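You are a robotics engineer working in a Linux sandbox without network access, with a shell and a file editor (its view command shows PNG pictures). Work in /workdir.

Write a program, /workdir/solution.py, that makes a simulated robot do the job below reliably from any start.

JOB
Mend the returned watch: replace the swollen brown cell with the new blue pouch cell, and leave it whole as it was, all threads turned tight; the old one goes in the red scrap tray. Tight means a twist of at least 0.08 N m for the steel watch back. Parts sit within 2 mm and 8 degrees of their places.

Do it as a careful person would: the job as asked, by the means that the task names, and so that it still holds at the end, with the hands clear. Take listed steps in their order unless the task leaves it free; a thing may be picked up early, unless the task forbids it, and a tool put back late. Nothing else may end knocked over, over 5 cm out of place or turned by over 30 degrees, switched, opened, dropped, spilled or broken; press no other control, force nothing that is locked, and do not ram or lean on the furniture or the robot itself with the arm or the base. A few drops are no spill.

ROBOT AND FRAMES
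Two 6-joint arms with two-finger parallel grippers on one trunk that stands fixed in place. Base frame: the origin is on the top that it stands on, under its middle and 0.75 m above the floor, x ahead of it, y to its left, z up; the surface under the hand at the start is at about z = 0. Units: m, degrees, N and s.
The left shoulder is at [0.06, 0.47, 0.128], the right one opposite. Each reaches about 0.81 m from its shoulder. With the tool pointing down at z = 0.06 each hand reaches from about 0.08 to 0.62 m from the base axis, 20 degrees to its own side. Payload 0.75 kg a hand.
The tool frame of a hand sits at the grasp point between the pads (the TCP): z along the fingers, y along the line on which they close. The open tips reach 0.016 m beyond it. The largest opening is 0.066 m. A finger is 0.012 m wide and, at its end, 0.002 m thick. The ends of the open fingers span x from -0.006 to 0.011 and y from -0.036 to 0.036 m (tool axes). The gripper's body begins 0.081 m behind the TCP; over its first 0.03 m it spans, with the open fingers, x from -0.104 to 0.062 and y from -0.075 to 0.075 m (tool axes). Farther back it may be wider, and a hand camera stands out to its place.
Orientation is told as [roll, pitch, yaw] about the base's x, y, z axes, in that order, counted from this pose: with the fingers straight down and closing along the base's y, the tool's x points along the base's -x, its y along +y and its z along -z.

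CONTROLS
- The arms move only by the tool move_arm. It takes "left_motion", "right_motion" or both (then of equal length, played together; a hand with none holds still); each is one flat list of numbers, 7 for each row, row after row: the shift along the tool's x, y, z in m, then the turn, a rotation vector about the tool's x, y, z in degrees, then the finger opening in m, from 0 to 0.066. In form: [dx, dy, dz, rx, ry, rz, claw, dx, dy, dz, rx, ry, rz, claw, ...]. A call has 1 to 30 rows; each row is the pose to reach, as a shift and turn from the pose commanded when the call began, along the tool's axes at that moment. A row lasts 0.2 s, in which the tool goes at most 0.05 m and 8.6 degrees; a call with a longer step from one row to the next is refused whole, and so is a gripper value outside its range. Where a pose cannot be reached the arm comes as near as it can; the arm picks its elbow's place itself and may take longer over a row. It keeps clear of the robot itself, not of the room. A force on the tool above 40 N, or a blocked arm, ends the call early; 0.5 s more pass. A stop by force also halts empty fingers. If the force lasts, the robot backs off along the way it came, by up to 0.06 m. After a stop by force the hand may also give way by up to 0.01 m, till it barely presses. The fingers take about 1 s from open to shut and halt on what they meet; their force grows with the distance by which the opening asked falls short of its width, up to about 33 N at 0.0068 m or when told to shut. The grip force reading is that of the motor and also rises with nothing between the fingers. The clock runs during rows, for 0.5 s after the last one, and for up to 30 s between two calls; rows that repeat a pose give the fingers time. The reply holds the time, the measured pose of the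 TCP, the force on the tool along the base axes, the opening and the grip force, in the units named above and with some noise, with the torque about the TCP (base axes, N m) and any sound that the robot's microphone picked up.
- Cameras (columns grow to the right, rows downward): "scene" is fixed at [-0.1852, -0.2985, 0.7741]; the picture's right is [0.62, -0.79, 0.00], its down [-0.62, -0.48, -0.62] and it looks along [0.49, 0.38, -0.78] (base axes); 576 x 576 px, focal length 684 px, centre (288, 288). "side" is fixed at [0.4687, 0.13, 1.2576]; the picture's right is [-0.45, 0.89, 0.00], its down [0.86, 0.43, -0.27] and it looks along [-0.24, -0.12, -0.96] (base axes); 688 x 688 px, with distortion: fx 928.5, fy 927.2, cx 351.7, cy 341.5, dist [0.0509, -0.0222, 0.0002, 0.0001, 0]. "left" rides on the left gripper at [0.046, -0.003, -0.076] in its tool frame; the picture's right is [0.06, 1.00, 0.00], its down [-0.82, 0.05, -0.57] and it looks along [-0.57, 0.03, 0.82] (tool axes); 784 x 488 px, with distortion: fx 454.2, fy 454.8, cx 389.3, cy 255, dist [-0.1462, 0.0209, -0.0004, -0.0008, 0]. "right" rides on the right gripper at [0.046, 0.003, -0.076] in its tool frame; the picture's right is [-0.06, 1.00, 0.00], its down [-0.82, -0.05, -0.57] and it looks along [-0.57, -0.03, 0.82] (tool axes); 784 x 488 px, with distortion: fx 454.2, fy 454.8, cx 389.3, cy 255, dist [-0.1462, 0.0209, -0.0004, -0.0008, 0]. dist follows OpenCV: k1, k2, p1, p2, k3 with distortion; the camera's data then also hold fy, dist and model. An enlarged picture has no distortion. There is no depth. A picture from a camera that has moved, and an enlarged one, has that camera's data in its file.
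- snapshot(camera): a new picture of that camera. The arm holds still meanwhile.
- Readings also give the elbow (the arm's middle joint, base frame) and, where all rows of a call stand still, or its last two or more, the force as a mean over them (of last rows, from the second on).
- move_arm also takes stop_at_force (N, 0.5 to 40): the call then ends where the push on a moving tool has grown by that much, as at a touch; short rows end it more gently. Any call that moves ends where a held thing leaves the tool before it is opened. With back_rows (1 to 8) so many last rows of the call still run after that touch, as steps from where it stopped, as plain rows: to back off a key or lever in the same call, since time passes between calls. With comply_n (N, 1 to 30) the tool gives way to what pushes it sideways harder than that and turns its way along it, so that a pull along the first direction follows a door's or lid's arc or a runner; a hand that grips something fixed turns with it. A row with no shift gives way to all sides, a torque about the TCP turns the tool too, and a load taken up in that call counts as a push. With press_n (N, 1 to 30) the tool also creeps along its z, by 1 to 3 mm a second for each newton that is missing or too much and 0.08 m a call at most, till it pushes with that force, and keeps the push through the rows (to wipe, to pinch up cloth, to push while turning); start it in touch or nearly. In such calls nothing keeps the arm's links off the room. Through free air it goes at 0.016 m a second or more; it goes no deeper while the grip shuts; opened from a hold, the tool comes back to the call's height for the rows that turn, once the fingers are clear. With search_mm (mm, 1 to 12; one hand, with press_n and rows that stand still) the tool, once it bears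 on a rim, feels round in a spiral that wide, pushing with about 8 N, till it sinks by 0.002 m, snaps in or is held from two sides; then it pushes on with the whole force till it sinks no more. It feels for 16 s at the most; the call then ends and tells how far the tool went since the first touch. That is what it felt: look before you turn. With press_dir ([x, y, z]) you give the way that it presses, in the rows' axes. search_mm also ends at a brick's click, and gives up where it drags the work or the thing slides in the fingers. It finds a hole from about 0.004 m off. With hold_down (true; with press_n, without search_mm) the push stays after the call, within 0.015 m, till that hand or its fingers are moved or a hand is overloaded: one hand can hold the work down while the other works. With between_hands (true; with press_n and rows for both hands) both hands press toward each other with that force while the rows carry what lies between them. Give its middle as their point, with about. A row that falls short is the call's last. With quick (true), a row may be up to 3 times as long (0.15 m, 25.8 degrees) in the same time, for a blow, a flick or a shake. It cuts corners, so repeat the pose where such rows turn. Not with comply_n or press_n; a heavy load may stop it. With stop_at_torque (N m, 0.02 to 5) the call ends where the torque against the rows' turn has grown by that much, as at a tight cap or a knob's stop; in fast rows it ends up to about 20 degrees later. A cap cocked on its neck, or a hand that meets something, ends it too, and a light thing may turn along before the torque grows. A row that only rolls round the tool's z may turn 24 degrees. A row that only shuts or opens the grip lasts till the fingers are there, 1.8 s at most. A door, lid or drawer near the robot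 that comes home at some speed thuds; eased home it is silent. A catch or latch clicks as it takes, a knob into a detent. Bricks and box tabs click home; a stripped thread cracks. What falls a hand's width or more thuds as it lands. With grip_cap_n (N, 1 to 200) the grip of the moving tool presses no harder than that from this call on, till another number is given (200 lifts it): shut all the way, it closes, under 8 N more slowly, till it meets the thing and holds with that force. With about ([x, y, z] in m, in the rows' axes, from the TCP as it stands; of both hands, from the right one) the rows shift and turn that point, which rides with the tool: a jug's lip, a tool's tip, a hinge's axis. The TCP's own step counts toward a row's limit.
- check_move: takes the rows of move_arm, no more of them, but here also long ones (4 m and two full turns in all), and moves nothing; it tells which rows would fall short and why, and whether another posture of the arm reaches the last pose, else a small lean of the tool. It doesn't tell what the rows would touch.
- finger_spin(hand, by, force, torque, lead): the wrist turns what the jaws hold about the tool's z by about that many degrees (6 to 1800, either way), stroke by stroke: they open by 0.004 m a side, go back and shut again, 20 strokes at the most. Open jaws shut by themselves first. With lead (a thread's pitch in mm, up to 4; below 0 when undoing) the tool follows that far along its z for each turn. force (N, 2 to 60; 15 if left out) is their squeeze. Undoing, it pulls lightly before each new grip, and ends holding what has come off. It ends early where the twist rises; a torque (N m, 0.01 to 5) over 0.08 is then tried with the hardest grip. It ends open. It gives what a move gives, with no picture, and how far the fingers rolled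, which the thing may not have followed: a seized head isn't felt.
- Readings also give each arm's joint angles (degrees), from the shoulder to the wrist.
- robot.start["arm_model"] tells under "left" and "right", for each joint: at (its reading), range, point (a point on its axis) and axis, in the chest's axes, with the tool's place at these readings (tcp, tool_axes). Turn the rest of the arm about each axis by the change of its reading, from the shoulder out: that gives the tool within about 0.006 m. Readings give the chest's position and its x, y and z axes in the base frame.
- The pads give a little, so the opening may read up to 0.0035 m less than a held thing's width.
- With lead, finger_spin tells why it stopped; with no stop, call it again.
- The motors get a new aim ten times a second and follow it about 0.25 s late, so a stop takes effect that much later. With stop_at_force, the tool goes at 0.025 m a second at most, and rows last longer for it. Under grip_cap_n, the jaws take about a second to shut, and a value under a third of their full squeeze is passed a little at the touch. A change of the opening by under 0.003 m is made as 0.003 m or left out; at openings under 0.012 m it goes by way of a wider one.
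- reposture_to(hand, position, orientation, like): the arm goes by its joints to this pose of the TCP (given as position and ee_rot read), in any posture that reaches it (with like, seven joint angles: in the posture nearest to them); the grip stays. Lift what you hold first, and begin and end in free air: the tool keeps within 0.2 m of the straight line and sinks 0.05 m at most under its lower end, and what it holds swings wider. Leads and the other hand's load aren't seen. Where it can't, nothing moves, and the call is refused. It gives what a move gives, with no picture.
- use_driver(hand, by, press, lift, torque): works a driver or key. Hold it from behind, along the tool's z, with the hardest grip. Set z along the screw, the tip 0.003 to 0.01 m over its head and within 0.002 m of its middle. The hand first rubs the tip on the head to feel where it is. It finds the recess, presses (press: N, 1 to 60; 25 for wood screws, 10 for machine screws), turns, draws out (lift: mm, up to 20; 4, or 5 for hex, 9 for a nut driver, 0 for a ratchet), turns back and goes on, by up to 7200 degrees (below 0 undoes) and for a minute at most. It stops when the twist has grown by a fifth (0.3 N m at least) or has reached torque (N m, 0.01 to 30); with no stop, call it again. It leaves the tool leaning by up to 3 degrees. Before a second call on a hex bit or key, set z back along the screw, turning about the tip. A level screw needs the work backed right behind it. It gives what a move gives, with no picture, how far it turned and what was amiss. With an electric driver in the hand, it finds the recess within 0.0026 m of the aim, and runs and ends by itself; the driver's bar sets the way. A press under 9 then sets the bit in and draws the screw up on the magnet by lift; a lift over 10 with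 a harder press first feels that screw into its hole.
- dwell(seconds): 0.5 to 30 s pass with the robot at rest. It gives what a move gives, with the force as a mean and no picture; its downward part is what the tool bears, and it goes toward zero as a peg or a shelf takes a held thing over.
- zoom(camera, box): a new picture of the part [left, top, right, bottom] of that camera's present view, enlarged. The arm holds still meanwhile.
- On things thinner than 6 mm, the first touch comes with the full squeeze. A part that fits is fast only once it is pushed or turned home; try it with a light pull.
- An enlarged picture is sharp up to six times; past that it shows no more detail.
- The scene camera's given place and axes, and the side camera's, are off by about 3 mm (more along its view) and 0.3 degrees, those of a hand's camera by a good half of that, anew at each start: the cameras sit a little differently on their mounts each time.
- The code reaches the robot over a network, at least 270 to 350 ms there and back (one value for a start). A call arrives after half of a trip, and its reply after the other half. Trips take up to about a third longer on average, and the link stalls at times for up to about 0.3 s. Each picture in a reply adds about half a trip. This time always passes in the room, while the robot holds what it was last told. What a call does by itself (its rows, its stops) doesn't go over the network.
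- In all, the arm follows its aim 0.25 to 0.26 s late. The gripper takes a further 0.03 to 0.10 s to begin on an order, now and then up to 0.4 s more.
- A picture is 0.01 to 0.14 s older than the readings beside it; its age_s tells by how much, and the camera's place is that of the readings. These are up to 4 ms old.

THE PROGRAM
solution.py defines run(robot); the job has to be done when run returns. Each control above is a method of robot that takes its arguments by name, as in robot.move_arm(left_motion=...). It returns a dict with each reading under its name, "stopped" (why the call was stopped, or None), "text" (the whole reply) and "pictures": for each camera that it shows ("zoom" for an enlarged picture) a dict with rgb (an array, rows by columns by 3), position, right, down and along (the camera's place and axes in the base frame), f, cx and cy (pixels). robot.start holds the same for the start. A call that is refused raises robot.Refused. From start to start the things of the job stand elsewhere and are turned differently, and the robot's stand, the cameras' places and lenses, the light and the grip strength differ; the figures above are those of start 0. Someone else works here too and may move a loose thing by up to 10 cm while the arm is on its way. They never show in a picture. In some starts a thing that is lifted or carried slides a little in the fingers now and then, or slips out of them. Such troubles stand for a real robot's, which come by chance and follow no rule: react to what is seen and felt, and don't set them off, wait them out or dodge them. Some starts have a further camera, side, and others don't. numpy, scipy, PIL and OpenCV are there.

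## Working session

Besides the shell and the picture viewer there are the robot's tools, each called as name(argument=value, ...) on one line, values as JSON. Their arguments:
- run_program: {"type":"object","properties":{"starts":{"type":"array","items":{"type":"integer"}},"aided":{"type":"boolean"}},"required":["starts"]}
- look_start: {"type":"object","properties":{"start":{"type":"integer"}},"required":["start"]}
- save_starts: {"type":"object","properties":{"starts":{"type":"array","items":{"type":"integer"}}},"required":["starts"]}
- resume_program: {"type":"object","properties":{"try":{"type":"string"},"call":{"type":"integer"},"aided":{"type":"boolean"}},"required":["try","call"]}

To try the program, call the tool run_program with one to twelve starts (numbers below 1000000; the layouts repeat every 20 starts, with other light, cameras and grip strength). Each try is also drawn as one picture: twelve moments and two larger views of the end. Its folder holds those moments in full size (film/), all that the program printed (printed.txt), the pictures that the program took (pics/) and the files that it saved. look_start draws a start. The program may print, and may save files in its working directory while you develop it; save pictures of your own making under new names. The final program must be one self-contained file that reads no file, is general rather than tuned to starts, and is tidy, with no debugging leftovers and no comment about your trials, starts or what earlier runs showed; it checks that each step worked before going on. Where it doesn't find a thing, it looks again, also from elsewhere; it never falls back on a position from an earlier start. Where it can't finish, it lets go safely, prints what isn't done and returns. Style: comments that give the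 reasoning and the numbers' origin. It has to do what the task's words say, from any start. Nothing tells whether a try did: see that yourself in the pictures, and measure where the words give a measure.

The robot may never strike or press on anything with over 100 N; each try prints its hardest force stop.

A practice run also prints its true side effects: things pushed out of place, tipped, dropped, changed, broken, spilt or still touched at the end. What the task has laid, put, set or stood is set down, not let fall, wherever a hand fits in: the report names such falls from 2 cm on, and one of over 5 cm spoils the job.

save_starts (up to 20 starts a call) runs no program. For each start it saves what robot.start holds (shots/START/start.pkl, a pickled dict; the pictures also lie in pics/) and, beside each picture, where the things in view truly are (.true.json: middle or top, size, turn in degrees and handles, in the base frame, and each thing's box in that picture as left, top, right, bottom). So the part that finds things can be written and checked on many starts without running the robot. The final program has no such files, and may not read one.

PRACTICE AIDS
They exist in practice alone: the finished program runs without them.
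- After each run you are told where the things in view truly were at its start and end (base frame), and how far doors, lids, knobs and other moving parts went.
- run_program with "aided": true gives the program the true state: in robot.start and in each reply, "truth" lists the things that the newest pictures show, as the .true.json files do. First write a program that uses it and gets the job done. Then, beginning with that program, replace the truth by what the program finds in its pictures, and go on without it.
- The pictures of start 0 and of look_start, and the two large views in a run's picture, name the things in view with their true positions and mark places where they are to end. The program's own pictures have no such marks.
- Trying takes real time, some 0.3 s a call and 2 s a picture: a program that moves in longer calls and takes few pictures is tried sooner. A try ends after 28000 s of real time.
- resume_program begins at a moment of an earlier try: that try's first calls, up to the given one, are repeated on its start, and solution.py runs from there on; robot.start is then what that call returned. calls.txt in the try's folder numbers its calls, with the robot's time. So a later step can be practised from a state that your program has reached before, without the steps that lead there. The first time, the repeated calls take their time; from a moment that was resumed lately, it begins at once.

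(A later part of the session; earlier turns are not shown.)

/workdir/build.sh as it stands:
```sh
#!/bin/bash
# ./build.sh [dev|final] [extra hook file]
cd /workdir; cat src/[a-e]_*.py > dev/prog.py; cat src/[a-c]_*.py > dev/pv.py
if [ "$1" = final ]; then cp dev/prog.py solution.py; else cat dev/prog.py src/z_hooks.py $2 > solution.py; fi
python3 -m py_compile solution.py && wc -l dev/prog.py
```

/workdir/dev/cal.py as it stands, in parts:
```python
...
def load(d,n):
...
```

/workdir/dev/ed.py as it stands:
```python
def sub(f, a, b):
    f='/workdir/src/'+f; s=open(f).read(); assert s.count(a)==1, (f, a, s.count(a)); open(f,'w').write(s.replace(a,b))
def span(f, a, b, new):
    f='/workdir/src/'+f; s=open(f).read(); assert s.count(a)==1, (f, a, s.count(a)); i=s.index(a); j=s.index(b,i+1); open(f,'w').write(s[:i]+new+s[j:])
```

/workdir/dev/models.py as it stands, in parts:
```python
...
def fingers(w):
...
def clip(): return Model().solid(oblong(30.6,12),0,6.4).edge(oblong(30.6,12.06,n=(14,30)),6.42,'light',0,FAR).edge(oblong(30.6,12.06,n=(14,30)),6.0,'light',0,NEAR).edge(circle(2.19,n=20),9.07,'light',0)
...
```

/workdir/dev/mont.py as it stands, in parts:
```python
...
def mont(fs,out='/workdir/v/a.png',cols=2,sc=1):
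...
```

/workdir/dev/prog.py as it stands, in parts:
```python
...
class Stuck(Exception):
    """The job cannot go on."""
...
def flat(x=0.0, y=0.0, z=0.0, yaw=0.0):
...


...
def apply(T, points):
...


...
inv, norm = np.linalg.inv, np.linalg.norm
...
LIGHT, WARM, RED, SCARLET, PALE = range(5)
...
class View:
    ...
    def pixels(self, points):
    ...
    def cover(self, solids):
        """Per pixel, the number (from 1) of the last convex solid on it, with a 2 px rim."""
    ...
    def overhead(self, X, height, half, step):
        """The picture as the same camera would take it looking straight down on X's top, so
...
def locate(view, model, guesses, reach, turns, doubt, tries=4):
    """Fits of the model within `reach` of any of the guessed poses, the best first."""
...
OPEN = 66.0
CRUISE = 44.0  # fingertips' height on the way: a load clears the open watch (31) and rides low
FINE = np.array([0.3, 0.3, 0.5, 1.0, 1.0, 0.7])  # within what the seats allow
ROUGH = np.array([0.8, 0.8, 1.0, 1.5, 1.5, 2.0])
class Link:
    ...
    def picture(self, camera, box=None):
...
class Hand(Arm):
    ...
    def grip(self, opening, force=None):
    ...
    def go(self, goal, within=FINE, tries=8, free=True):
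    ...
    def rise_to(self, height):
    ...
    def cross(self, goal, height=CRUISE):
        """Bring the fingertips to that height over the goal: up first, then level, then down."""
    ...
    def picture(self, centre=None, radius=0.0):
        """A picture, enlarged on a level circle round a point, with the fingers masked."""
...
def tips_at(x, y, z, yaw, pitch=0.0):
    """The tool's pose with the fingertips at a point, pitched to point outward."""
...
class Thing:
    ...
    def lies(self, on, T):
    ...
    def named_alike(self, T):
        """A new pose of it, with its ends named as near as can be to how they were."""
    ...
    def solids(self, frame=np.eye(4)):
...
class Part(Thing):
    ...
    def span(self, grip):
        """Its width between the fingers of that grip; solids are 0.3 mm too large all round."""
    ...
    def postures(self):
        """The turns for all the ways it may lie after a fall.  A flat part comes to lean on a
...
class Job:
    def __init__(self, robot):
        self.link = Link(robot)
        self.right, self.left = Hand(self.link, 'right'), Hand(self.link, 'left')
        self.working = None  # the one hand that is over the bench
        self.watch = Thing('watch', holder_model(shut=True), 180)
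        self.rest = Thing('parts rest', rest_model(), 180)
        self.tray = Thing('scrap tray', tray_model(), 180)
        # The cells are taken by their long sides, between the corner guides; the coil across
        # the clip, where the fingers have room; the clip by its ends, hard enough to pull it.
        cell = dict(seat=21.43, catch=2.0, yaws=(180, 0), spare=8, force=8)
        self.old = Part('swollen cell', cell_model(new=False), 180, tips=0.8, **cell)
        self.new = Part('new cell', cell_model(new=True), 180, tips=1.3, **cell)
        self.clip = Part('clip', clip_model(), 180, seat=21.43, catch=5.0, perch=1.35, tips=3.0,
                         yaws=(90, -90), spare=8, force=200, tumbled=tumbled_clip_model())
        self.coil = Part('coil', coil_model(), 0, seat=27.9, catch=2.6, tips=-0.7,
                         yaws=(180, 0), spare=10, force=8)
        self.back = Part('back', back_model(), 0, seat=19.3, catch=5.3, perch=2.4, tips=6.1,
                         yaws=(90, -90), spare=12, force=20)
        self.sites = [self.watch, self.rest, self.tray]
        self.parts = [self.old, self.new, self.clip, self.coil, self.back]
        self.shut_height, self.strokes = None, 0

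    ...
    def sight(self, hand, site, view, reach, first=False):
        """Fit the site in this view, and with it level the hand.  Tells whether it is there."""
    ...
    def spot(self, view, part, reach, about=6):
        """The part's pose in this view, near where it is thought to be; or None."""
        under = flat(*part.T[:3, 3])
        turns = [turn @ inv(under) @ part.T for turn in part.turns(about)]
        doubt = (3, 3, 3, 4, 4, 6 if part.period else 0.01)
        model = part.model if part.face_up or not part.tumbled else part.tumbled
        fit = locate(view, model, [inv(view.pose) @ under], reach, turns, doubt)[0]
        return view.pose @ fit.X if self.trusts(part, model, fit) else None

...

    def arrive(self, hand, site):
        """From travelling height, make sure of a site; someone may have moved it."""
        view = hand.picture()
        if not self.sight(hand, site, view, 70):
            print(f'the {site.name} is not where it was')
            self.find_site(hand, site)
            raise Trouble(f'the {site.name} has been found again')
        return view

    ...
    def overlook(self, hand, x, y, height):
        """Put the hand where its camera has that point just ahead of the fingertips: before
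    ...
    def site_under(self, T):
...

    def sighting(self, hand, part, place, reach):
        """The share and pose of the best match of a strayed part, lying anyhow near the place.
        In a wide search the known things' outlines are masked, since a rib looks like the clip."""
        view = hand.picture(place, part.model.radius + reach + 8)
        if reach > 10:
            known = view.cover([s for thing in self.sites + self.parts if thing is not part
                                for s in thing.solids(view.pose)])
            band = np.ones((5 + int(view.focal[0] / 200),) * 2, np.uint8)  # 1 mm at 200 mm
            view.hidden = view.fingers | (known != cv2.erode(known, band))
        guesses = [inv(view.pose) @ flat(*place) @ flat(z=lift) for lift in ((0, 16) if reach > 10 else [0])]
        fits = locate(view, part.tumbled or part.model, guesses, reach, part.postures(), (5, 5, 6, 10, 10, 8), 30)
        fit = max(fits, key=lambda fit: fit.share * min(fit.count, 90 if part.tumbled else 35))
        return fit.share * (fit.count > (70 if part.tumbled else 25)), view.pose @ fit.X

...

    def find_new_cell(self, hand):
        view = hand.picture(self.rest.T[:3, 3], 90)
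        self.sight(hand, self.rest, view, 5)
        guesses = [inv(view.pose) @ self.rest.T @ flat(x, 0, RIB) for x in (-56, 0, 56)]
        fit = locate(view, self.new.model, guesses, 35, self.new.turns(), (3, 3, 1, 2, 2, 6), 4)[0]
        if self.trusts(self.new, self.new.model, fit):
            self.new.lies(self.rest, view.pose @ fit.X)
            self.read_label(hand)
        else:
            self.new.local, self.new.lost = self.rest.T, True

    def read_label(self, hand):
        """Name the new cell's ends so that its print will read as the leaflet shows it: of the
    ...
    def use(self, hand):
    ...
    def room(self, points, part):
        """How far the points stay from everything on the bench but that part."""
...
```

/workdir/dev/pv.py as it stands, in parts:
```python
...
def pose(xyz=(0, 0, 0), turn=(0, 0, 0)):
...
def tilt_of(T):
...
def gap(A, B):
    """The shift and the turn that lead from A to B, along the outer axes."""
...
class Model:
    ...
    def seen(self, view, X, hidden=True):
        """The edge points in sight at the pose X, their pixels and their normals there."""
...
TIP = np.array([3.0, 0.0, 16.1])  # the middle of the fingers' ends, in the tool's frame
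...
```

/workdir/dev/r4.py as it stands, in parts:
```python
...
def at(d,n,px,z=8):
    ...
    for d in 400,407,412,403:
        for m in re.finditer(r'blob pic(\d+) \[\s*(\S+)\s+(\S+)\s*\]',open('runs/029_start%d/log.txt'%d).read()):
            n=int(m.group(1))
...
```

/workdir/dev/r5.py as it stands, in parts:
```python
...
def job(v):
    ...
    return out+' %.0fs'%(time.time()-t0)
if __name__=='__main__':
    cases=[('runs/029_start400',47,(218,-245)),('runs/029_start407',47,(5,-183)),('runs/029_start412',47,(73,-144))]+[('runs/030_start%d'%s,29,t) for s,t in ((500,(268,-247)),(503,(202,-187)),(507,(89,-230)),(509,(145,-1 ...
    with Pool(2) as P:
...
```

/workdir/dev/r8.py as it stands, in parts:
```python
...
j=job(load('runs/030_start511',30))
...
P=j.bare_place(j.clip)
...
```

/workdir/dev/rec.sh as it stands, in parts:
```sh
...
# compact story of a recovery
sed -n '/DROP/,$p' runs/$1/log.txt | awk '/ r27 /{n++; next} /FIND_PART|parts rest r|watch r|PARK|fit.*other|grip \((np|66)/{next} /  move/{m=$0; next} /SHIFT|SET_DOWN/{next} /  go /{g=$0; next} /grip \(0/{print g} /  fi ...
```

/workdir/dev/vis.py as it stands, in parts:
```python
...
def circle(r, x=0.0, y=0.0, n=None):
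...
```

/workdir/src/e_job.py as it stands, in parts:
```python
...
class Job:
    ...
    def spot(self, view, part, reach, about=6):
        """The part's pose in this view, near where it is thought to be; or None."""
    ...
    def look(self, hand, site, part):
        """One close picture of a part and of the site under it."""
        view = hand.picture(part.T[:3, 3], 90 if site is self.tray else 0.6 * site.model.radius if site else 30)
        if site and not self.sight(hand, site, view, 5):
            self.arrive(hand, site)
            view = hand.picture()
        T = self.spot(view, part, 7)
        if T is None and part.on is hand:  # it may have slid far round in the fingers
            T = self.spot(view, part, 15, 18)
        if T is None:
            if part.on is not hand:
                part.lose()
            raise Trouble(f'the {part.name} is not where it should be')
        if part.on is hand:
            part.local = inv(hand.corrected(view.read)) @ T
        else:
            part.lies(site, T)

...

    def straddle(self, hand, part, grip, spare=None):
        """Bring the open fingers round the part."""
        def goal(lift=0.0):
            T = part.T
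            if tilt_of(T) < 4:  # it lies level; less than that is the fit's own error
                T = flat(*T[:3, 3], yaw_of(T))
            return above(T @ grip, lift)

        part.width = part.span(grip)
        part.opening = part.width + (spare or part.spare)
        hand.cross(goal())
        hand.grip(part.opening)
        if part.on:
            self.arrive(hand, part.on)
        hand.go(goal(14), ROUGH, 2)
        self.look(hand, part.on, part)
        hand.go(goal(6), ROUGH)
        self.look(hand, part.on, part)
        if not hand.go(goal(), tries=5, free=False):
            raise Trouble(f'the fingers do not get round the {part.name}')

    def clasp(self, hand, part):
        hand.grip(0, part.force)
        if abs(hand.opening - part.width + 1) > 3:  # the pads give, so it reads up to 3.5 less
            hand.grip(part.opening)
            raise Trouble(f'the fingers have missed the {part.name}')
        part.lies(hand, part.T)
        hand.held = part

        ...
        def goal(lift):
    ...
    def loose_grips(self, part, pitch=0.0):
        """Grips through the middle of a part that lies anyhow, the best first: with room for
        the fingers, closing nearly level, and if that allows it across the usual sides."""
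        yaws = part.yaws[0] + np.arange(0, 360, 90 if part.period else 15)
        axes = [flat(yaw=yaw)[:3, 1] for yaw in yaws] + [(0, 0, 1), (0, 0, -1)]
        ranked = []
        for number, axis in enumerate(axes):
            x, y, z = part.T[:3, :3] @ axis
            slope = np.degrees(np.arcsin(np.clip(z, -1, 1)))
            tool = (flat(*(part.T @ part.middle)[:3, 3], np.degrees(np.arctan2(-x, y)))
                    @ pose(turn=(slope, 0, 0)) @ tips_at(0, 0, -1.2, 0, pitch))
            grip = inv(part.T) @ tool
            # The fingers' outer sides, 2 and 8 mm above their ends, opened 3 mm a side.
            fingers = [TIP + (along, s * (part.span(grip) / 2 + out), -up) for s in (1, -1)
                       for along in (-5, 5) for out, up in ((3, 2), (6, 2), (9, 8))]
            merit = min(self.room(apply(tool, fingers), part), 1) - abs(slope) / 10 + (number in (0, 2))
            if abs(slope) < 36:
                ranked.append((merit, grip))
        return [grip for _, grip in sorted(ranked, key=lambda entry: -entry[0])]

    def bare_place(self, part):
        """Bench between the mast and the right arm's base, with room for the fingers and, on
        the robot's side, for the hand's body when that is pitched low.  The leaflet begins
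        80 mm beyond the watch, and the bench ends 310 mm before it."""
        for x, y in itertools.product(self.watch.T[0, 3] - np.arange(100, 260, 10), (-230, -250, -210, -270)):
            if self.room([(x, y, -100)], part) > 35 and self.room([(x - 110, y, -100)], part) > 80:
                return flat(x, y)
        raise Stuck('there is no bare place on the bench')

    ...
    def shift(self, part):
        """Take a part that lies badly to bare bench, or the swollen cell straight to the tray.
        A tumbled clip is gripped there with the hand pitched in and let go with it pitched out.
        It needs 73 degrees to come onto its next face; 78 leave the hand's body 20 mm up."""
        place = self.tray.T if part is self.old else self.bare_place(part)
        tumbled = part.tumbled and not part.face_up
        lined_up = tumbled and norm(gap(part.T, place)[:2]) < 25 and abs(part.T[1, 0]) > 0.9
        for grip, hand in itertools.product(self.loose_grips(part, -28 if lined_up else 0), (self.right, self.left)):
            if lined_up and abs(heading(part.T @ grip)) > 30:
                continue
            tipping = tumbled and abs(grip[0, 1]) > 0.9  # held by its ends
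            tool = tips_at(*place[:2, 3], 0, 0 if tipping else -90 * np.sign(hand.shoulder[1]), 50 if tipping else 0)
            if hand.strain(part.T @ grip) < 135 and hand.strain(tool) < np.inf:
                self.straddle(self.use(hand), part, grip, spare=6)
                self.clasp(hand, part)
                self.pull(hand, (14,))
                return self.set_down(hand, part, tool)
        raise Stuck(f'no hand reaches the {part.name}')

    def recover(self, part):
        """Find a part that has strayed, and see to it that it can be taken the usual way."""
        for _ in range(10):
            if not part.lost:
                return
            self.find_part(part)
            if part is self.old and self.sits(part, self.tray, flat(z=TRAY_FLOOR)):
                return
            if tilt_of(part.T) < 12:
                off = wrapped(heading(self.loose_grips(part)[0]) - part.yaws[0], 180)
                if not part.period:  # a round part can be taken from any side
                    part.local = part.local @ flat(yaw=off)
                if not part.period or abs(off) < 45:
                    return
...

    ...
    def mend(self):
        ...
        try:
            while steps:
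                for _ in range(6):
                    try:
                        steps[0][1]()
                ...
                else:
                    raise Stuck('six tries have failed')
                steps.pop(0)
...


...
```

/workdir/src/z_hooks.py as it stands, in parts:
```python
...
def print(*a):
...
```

View /workdir/v/a.png

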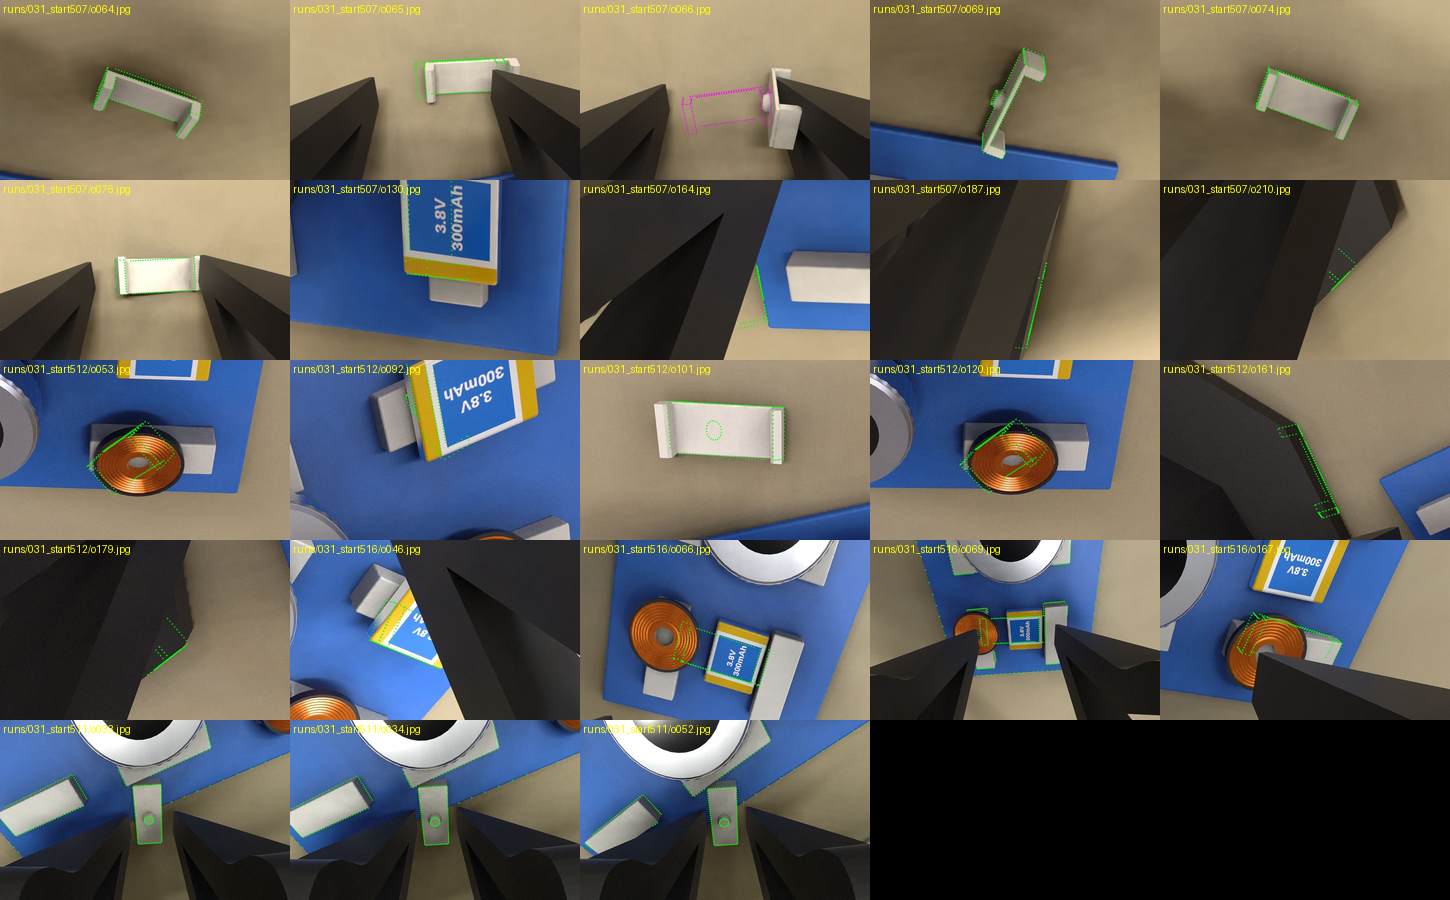

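```bash
cd /workdir; cat > dev/p1.py <<'E'
from ed import *
span('e_job.py','    def sighting(self, hand, part, place, reach):','    def find_new_cell(self, hand):','''    def patches(self, view, part, x, y):
        """Places round (x, y), the nearest first, with a patch that is neither bench nor the
        rest's plate nor a known thing; and the bench's warmth.  Measured against that, shade
        is up to 0.3 warmer, white is 0.3 to 0.5 colder and the plate more than 1.2."""
        known = [s for thing in self.sites + self.parts if thing is not part for s in thing.solids(view.pose)]
        view.hidden = view.fingers | (view.cover(known) > 1)  # the first solid is the plate
        top = view.overhead(inv(view.pose) @ flat(x, y), 8, 300, 0.5)
        warm, free = top.planes[WARM], top.hidden == 0
        bench = np.percentile(warm[free & (warm > -0.4)], 60)
        odd = np.uint8(free & ((warm > bench + 0.4) | (warm < bench - 0.2) & (warm > bench - 0.9)))
        odd = cv2.morphologyEx(odd, cv2.MORPH_OPEN, np.ones((4, 4)))  # drops the seams of colours
        _, labels, sizes, middles = cv2.connectedComponentsWithStats(cv2.dilate(odd, np.ones((17, 17))))
        areas = np.bincount(labels[odd > 0], minlength=len(sizes)) / 4
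        offsets = (middles[(areas > 15) & (sizes[:, 2:4].max(1) < 140)] - 300) * (0.5, -0.5)
        return [(x + dx, y + dy, 5) for dx, dy in sorted(offsets, key=norm)], bench

    def sighting(self, hand, part, place, reach, bench):
        """The share and pose of the best match of a part that lies anyhow near the place."""
        def likely(fit):
            if not part.tumbled:
                return self.trusts(part, fit)
            # The clip's edges may run either way, so much else fits them: it must be white too.
            inside = [(x, y, 5.8) for x in np.linspace(-13, 13, 9) for y in (-4, 0, 4)]
            u, v = np.clip(view.pixels(apply(fit.X, inside)), 0, view.size - 1).round().astype(int).T
            white = (np.abs(view.planes[WARM][v, u] - bench + 0.45) < 0.35) & (view.planes[LIGHT][v, u] > 55)
            return (fit.count > 80 and (white & (view.fingers[v, u] == 0)).mean() > 0.8
                    and self.room([apply(view.pose @ fit.X, (0, 0, 6.4))], part) > -2.5)

        view = hand.picture(place, part.model.radius + reach + 8)
        if not part.tumbled:
            view.hidden = view.fingers | view.cover([s for other in self.parts if other is not part
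                                                     and other.on is self.rest for s in other.solids(view.pose)])
        fits = locate(view, part.tumbled or part.model, [inv(view.pose) @ flat(*place)], reach,
                      part.postures(), (5, 5, 6, 10, 10, 8), 30)
        return max(((fit.share, view.pose @ fit.X) for fit in fits if likely(fit)),
                   key=lambda hit: hit[0], default=(0, None))

    def find_part(self, part):
        """Search round where a part was last seen, then along the row of sites."""
        last = part.T[:2, 3]
        for x, y in (last + (0, aside) for aside in (0, -60, 60, -140, 140)):
            hand = self.use(self.left if y > 90 else self.right)
            hand.rise_to(CRUISE)
            hand.grip(OPEN)
            if not self.overlook(hand, x, y, 90):
                continue
            view = hand.picture()
            self.sight(hand, min(self.sites, key=lambda site: norm(site.T[:2, 3] - (x, y))), view, 20)
            places, bench = self.patches(view, part, x, y)
            # On top of a known thing it makes no patch.
            for place, reach in [(place, 14) for place in places[:4]] + [((x, y, z), 30) for z in (22, 6)]:
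                share, T = self.sighting(hand, part, place, reach, bench)
                if share > 0.6:
                    share, T = self.sighting(hand, part, (T @ part.middle)[:3, 3] - part.middle[:3, 3], 5, bench)
                if share > (0.72 if reach == 14 else 0.85):
                    part.lies(self.site_under(T), part.named_alike(T))
                    part.lost = False
                    if part is self.new:
                        self.read_label(hand)
                    return
        raise Stuck(f'the {part.name} is not to be seen')

''')
sub('e_job.py','self.sites = [self.watch, self.rest, self.tray]','self.sites = [self.rest, self.watch, self.tray]')
span('e_job.py','        return view.pose @ fit.X if self.trusts(part, model, fit) else None','    def arrive(','''        trusted = fit.share > 0.72 and fit.count > 80 if model is part.tumbled else self.trusts(part, fit)
        return view.pose @ fit.X if trusted else None

    @staticmethod
    def trusts(part, fit):
        return fit.share > 0.62 and fit.count > 30 and fit.weakest > 0.25

''')
sub('e_job.py','self.trusts(self.new, self.new.model, fit)','self.trusts(self.new, fit)')
E
python3 dev/p1.py; ./build.sh; cat > dev/r9.py <<'E'
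from r5 import *
import prog
def wides():
    out=[('runs/029_start%d'%s,47) for s in (400,407,412)]+[('runs/030_start%d'%s,29) for s in (500,503,507,509,511,512,516)]
    for d in sorted(glob.glob('runs/031_*')):
        L=open(d+'/log.txt').read(); out+=[(d,int(n)) for n in re.findall(r'FIND_PART.*?fit pic(\d+) (?:parts rest|watch)',L,re.S)][:(4 if d[-3:] in('507','512','503') else 1)]
    return out
def one(a):
    d,n=a; v=load(d,n); v.fingers=v.hidden; w=load(d,n+1); j=job(w); v.pose=w.pose; x,y=v.p['things']['clip'][:2,3]
    places,bench=j.patches(v,j.clip,x,y); im=v.rgb.copy()
    for k,p in enumerate(places): cv2.circle(im,tuple(v.pixels(apply(inv(v.pose),p)).astype(int)),22,(0,255,0) if k==0 else (255,0,0),2)
    cv2.putText(im,'%s %d %.2f'%(d[-12:],n,bench),(90,30),0,1,(255,255,0),2)
    return im[:380,80:700]
if __name__=='__main__':
    from mont import mont
    mont([one(a) for a in wides()],cols=6,sc=0.41)
E
python3 dev/r9.py
```

```text
1523 dev/prog.py
```

View /workdir/v/a.png

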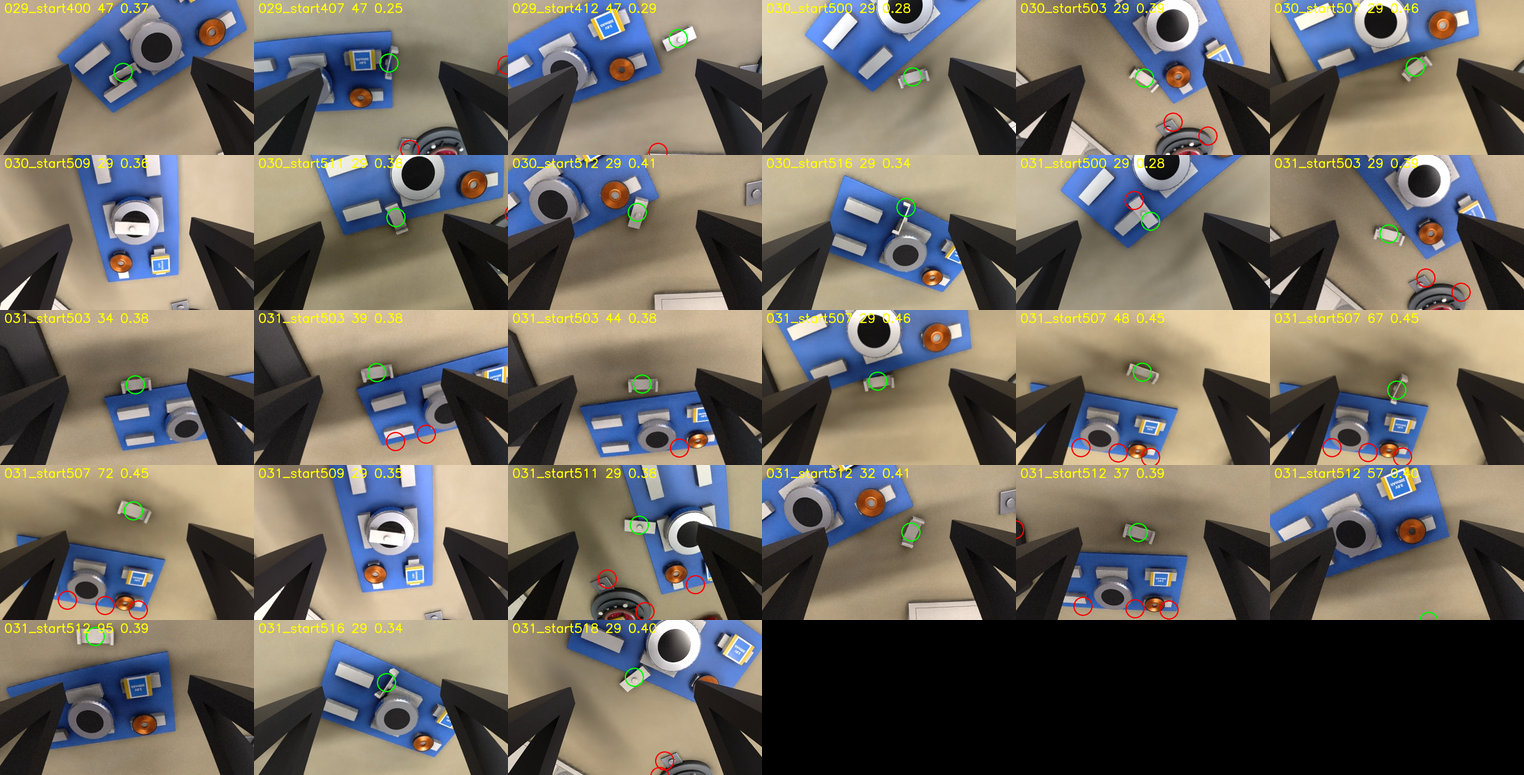

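```bash
cd /workdir; cat > dev/p1.py <<'E'
from ed import *
sub('e_job.py','''        view = hand.picture(part.T[:3, 3], 90 if site is self.tray else 0.6 * site.model.radius if site else 30)
''','''        view = hand.picture(part.T[:3, 3], 90 if site is self.tray else 0.6 * site.model.radius if site else 45)
''')
sub('e_job.py','''        T = self.spot(view, part, 7)
''','''        T = self.spot(view, part, 7 if site else 22)  # with no site to go by, the arm's errors count
''')
span('e_job.py','    def straddle(self, hand, part, grip, spare=None):','        def goal(lift=0.0):','''    def straddle(self, hand, part, grip, spare=None, within=FINE):
        """Bring the open fingers round the part."""
''')
sub('e_job.py','''        hand.cross(goal())
        hand.grip(part.opening)
''','''        hand.cross(goal())
        if not part.on:  # while the fingers are still wide apart
            self.look(hand, None, part)
        hand.grip(part.opening)
''')
sub('e_job.py','if not hand.go(goal(), tries=5, free=False):','if not hand.go(goal(), within, 5, free=False):')
sub('e_job.py','''    def clasp(self, hand, part):
        hand.grip(0, part.force)''','''    def clasp(self, hand, part, force=None):
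        hand.grip(0, force or part.force)''')
sub('e_job.py','''grip, spare=6)
                self.clasp(hand, part)''','''grip, 6, ROUGH)
                self.clasp(hand, part, 10)''')
sub('e_job.py','lined_up = tumbled and norm(gap(part.T, place)[:2]) < 25 and','lined_up = tumbled and not part.on and norm(gap(part.T, place)[:2]) < 60 and')
sub('e_job.py','-100)], part) > 35 and','-100)], part) > 48 and')
span('e_job.py','        for number, axis in enumerate(axes):','            if abs(slope) < 36:','''        for (number, axis), depth in itertools.product(enumerate(axes), (1.2, -0.8)):
            x, y, z = part.T[:3, :3] @ axis
            slope = np.degrees(np.arcsin(np.clip(z, -1, 1)))
            tool = (flat(*(part.T @ part.middle)[:3, 3], np.degrees(np.arctan2(-x, y)))
                    @ pose(turn=(slope, 0, 0)) @ tips_at(0, 0, -depth, 0, pitch))
            grip = inv(part.T) @ tool
            # The fingers' outer sides, at their ends and 8 mm higher, opened 3 mm a side.
            fingers = [TIP + (along, s * (part.span(grip) / 2 + out), -up) for s in (1, -1)
                       for along in (-5, 5) for out, up in ((3, 1), (6, 1), (9, 8))]
            merit = min(self.room(apply(tool, fingers), part), 1) - abs(slope) / 10 + (number in (0, 2)) + depth / 4
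''')
sub('e_job.py','''                for _ in range(6):
                    try:''','''                for _ in range(10):
                    try:''')
sub('e_job.py',"'six tries have failed'","'ten tries have failed'")
E
python3 dev/p1.py; ./build.sh; cat > dev/r10.py <<'E'
from r5 import *
from r4 import at
def one(a):
    d,n,px,reach,want=a; v=load(d,n); v.fingers=v.hidden; j=job(v)
    class H: picture=lambda s,*a: v
    bench={'400':.37,'407':.25,'412':.29,'500':.28,'503':.39,'507':.46,'509':.36,'511':.38,'512':.41,'516':.34}[d[-3:]]
    s,T=j.sighting(H(),j.clip,at(d,n,px,25 if reach==30 else 8),reach,bench)
    return '%s/%d want %s: %.2f %s'%(d[-12:],n,want,s,'' if T is None else 't%.0f'%tilt_of(T))
if __name__=='__main__':
    c=(392,244); cs=[('runs/029_start400',48,(370,400),14,150),('runs/029_start407',48,(470,300),14,90),('runs/030_start511',30,(378,300),14,180),('runs/030_start512',30,(385,295),14,0),('runs/031_start503',36,(390,290),14,180)]
    cs+=[('runs/031_start507',n,(390,290),14,w) for n,w in((64,146),(69,90),(74,180),(130,'-'),(164,'-'),(187,'-'),(210,'-'))]
    cs+=[('runs/031_start512',n,(390,290),14,w) for n,w in((53,'-'),(92,'-'),(101,180),(161,'-'))]+[('runs/031_start516',n,(390,290),14,'-') for n in(46,66,167)]
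    cs+=[('runs/031_start516',30,(392,280),27,90),('runs/031_start509',30,c,30,0),('runs/030_start509',30,c,14,'-'),('runs/030_start516',30,c,14,'-')]
    with Pool(2) as P: print(*P.map(one,cs),sep='\n')
E
sed -i 's/^K=.*/K=1.5/' dev/r4.py; python3 dev/r10.py; python3 dev/r8.py | head -3
```

```text
1525 dev/prog.py
029_start400/48 want 150: 0.87 t155
029_start407/48 want 90: 0.00 
030_start511/30 want 180: 0.94 t179
030_start512/30 want 0: 0.93 t14
031_start503/36 want 180: 0.90 t177
031_start507/64 want 146: 0.91 t153
031_start507/69 want 90: 0.94 t89
031_start507/74 want 180: 0.99 t179
031_start507/130 want -: 0.00 
031_start507/164 want -: 0.00 
031_start507/187 want -: 0.00 
031_start507/210 want -: 0.66 t117
031_start512/53 want -: 0.46 t38
031_start512/92 want -: 0.00 
031_start512/101 want 180: 0.92 t174
031_start512/161 want -: 0.68 t59
031_start516/46 want -: 0.00 
031_start516/66 want -: 0.00 
031_start516/167 want -: 0.00 
031_start516/30 want 90: 0.67 t60
031_start509/30 want 0: 0.83 t5
030_start509/30 want -: 0.84 t10
030_start516/30 want -: 0.62 t26
0 [ 110. -230.]; 1 [  50. -250.]; 2 [  70. -270.]; 3 [  60. -270.]; 4 [  70. -270.]; 5 [ 130. -210.]; 6 [  70. -230.]; 7 [ -60. -270.]; 8 [  70. -230.]; 9 [  20. -230.]; 10 [  90. -230.]; 11 [  10. -270.]; 12 [ -20. -270.]; 13 [  70. -230.]; 14 [  50. -230.]; 15 [  80. -270.]; 16 [  20. -270.]; 17 [  70. -230.]; 18 [ 160. -270.]; 19 [  80. -210.]; Traceback (most recent call last):
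  File "/workdir/dev/r8.py", line 20, in <module>
    j.clip.local=T; j.shift(j.clip)
                    ~~~~~~~^^^^^^^^
  File "/workdir/dev/prog.py", line 1337, in shift
    self.straddle(self.use(hand), part, grip, 6, ROUGH)
    ~~~~~~~~~~~~~^^^^^^^^^^^^^^^^^^^^^^^^^^^^^^^^^^^^^^
TypeError: <lambda>() takes 4 positional arguments but 5 were given
```

```bash
cd /workdir; cat > dev/r11.py <<'E'
from r5 import *
from r4 import at
ims=[]
for d,n,px,reach,bench in ('runs/029_start407',48,(470,300),14,.25),('runs/031_start516',30,(392,280),27,.34),('runs/030_start509',30,(392,244),14,.36),('runs/031_start507',69,(390,290),14,.46):
  for mask in 0,1:
    v=load(d,n); j=job(v); p=j.clip
    if mask:
        known=v.cover([s for t in j.sites+j.parts if t is not p for s in t.solids(v.pose)]); k=5+int(v.focal[0]/200)
        v.hidden=v.hidden|(known!=cv2.erode(known,np.ones((k,k),np.uint8))).astype(np.uint8)
    fits=locate(v,p.tumbled,[inv(v.pose)@flat(*at(d,n,px,10))],reach,p.postures(),(5,5,6,10,10,8),30)
    fits.sort(key=lambda f:-f.share*(f.count>80)); print(d,n,mask)
    for f in fits[:3]:
        u,w=np.clip(v.pixels(apply(f.X,[(x,y,5.8) for x in np.linspace(-13,13,9) for y in (-4,0,4)])),0,v.size-1).round().astype(int).T
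        print('   %.2f n%d t%.0f'%(f.share,f.count,tilt_of(v.pose@f.X)),(v.pose@f.X@p.middle)[:3,3].round(),np.percentile(v.planes[WARM][w,u]-bench,(10,30,50,70,90)),np.percentile(v.planes[LIGHT][w,u],(10,50)).round())
    im=v.rgb.copy()
    for u in p.tumbled.seen(v,fits[0].X)[1]: cv2.circle(im,tuple(u.round().astype(int)),1,(0,255,0),-1)
    ims.append(im)
from mont import mont
mont(ims,cols=4,sc=.48)
E
python3 dev/r11.py
```

```text
runs/029_start407 48 0
   0.78 n130 t94 [  10. -177.   10.] [-0.08 -0.05 -0.03 -0.02 -0.01] [68. 75.]
   0.73 n121 t94 [   8. -178.   10.] [-0.12 -0.05 -0.03 -0.03 -0.02] [70. 75.]
   0.72 n160 t88 [   6. -179.    8.] [-1.56 -0.92 -0.68 -0.24 -0.09] [71. 77.]
runs/029_start407 48 1
   0.91 n202 t89 [   5. -183.   10.] [-0.64 -0.51 -0.42 -0.3  -0.28] [71. 91.]
   0.79 n173 t89 [   3. -183.   10.] [-0.59 -0.52 -0.42 -0.3  -0.28] [71. 94.]
   0.70 n132 t91 [   5. -179.   10.] [-1.63 -1.39 -0.68 -0.34 -0.15] [72. 82.]
runs/031_start516 30 0
   0.77 n171 t26 [  95. -217.    0.] [-0.29 -0.28 -0.28 -0.28 -0.27] [159. 171.]
   0.77 n173 t154 [  94. -216.    4.] [-0.28 -0.28 -0.28 -0.27 -0.27] [158. 169.]
   0.69 n157 t157 [ 117. -176.   11.] [-0.45 -0.33 -0.3  -0.27 -0.25] [109. 122.]
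runs/031_start516 30 1
   0.67 n139 t60 [ 102. -188.   12.] [-0.84 -0.33 -0.27 -0.25 -0.23] [ 54. 141.]
   0.66 n122 t87 [ 106. -188.   10.] [-1.56 -1.47 -1.29 -0.29 -0.24] [44. 48.]
   0.66 n133 t59 [ 101. -188.   12.] [-1.18 -0.49 -0.25 -0.24 -0.23] [ 44. 147.]
runs/030_start509 30 0
   0.84 n151 t163 [ 157. -247.   10.] [-0.3  -0.3  -0.3  -0.3  -0.29] [168. 178.]
   0.84 n118 t10 [ 155. -249.   18.] [-0.3  -0.3  -0.3  -0.3  -0.28] [169. 181.]
   0.82 n116 t7 [ 155. -249.   18.] [-0.3  -0.3  -0.3  -0.3  -0.29] [169. 181.]
runs/030_start509 30 1
   0.70 n117 t24 [ 157. -247.   11.] [-0.3  -0.3  -0.3  -0.3  -0.28] [168. 177.]
   0.68 n84 t22 [ 156. -249.   11.] [-0.3  -0.3  -0.3  -0.3  -0.29] [170. 180.]
   0.65 n110 t28 [ 170. -251.   12.] [-1.79 -1.75 -1.7  -1.66 -1.61] [86. 90.]
runs/031_start507 69 0
   0.94 n209 t89 [ -30. -234.    7.] [-0.27 -0.26 -0.19 -0.17 -0.15] [ 95. 101.]
   0.73 n86 t60 [ -22. -224.   10.] [-1.72 -1.67 -1.52 -0.93 -0.25] [57. 64.]
   0.73 n147 t59 [ -17. -248.    9.] [-1.63 -1.54 -1.43 -1.35 -0.86] [37. 42.]
runs/031_start507 69 1
   0.94 n205 t89 [ -30. -234.    7.] [-0.27 -0.26 -0.19 -0.17 -0.15] [ 95. 102.]
   0.78 n144 t89 [ -32. -235.   12.] [-0.27 -0.23 -0.18 -0.17 -0.13] [87. 98.]
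   0.68 n152 t169 [ -30. -230.   11.] [-0.24  0.03  0.04  0.06  0.08] [ 93. 107.]
```

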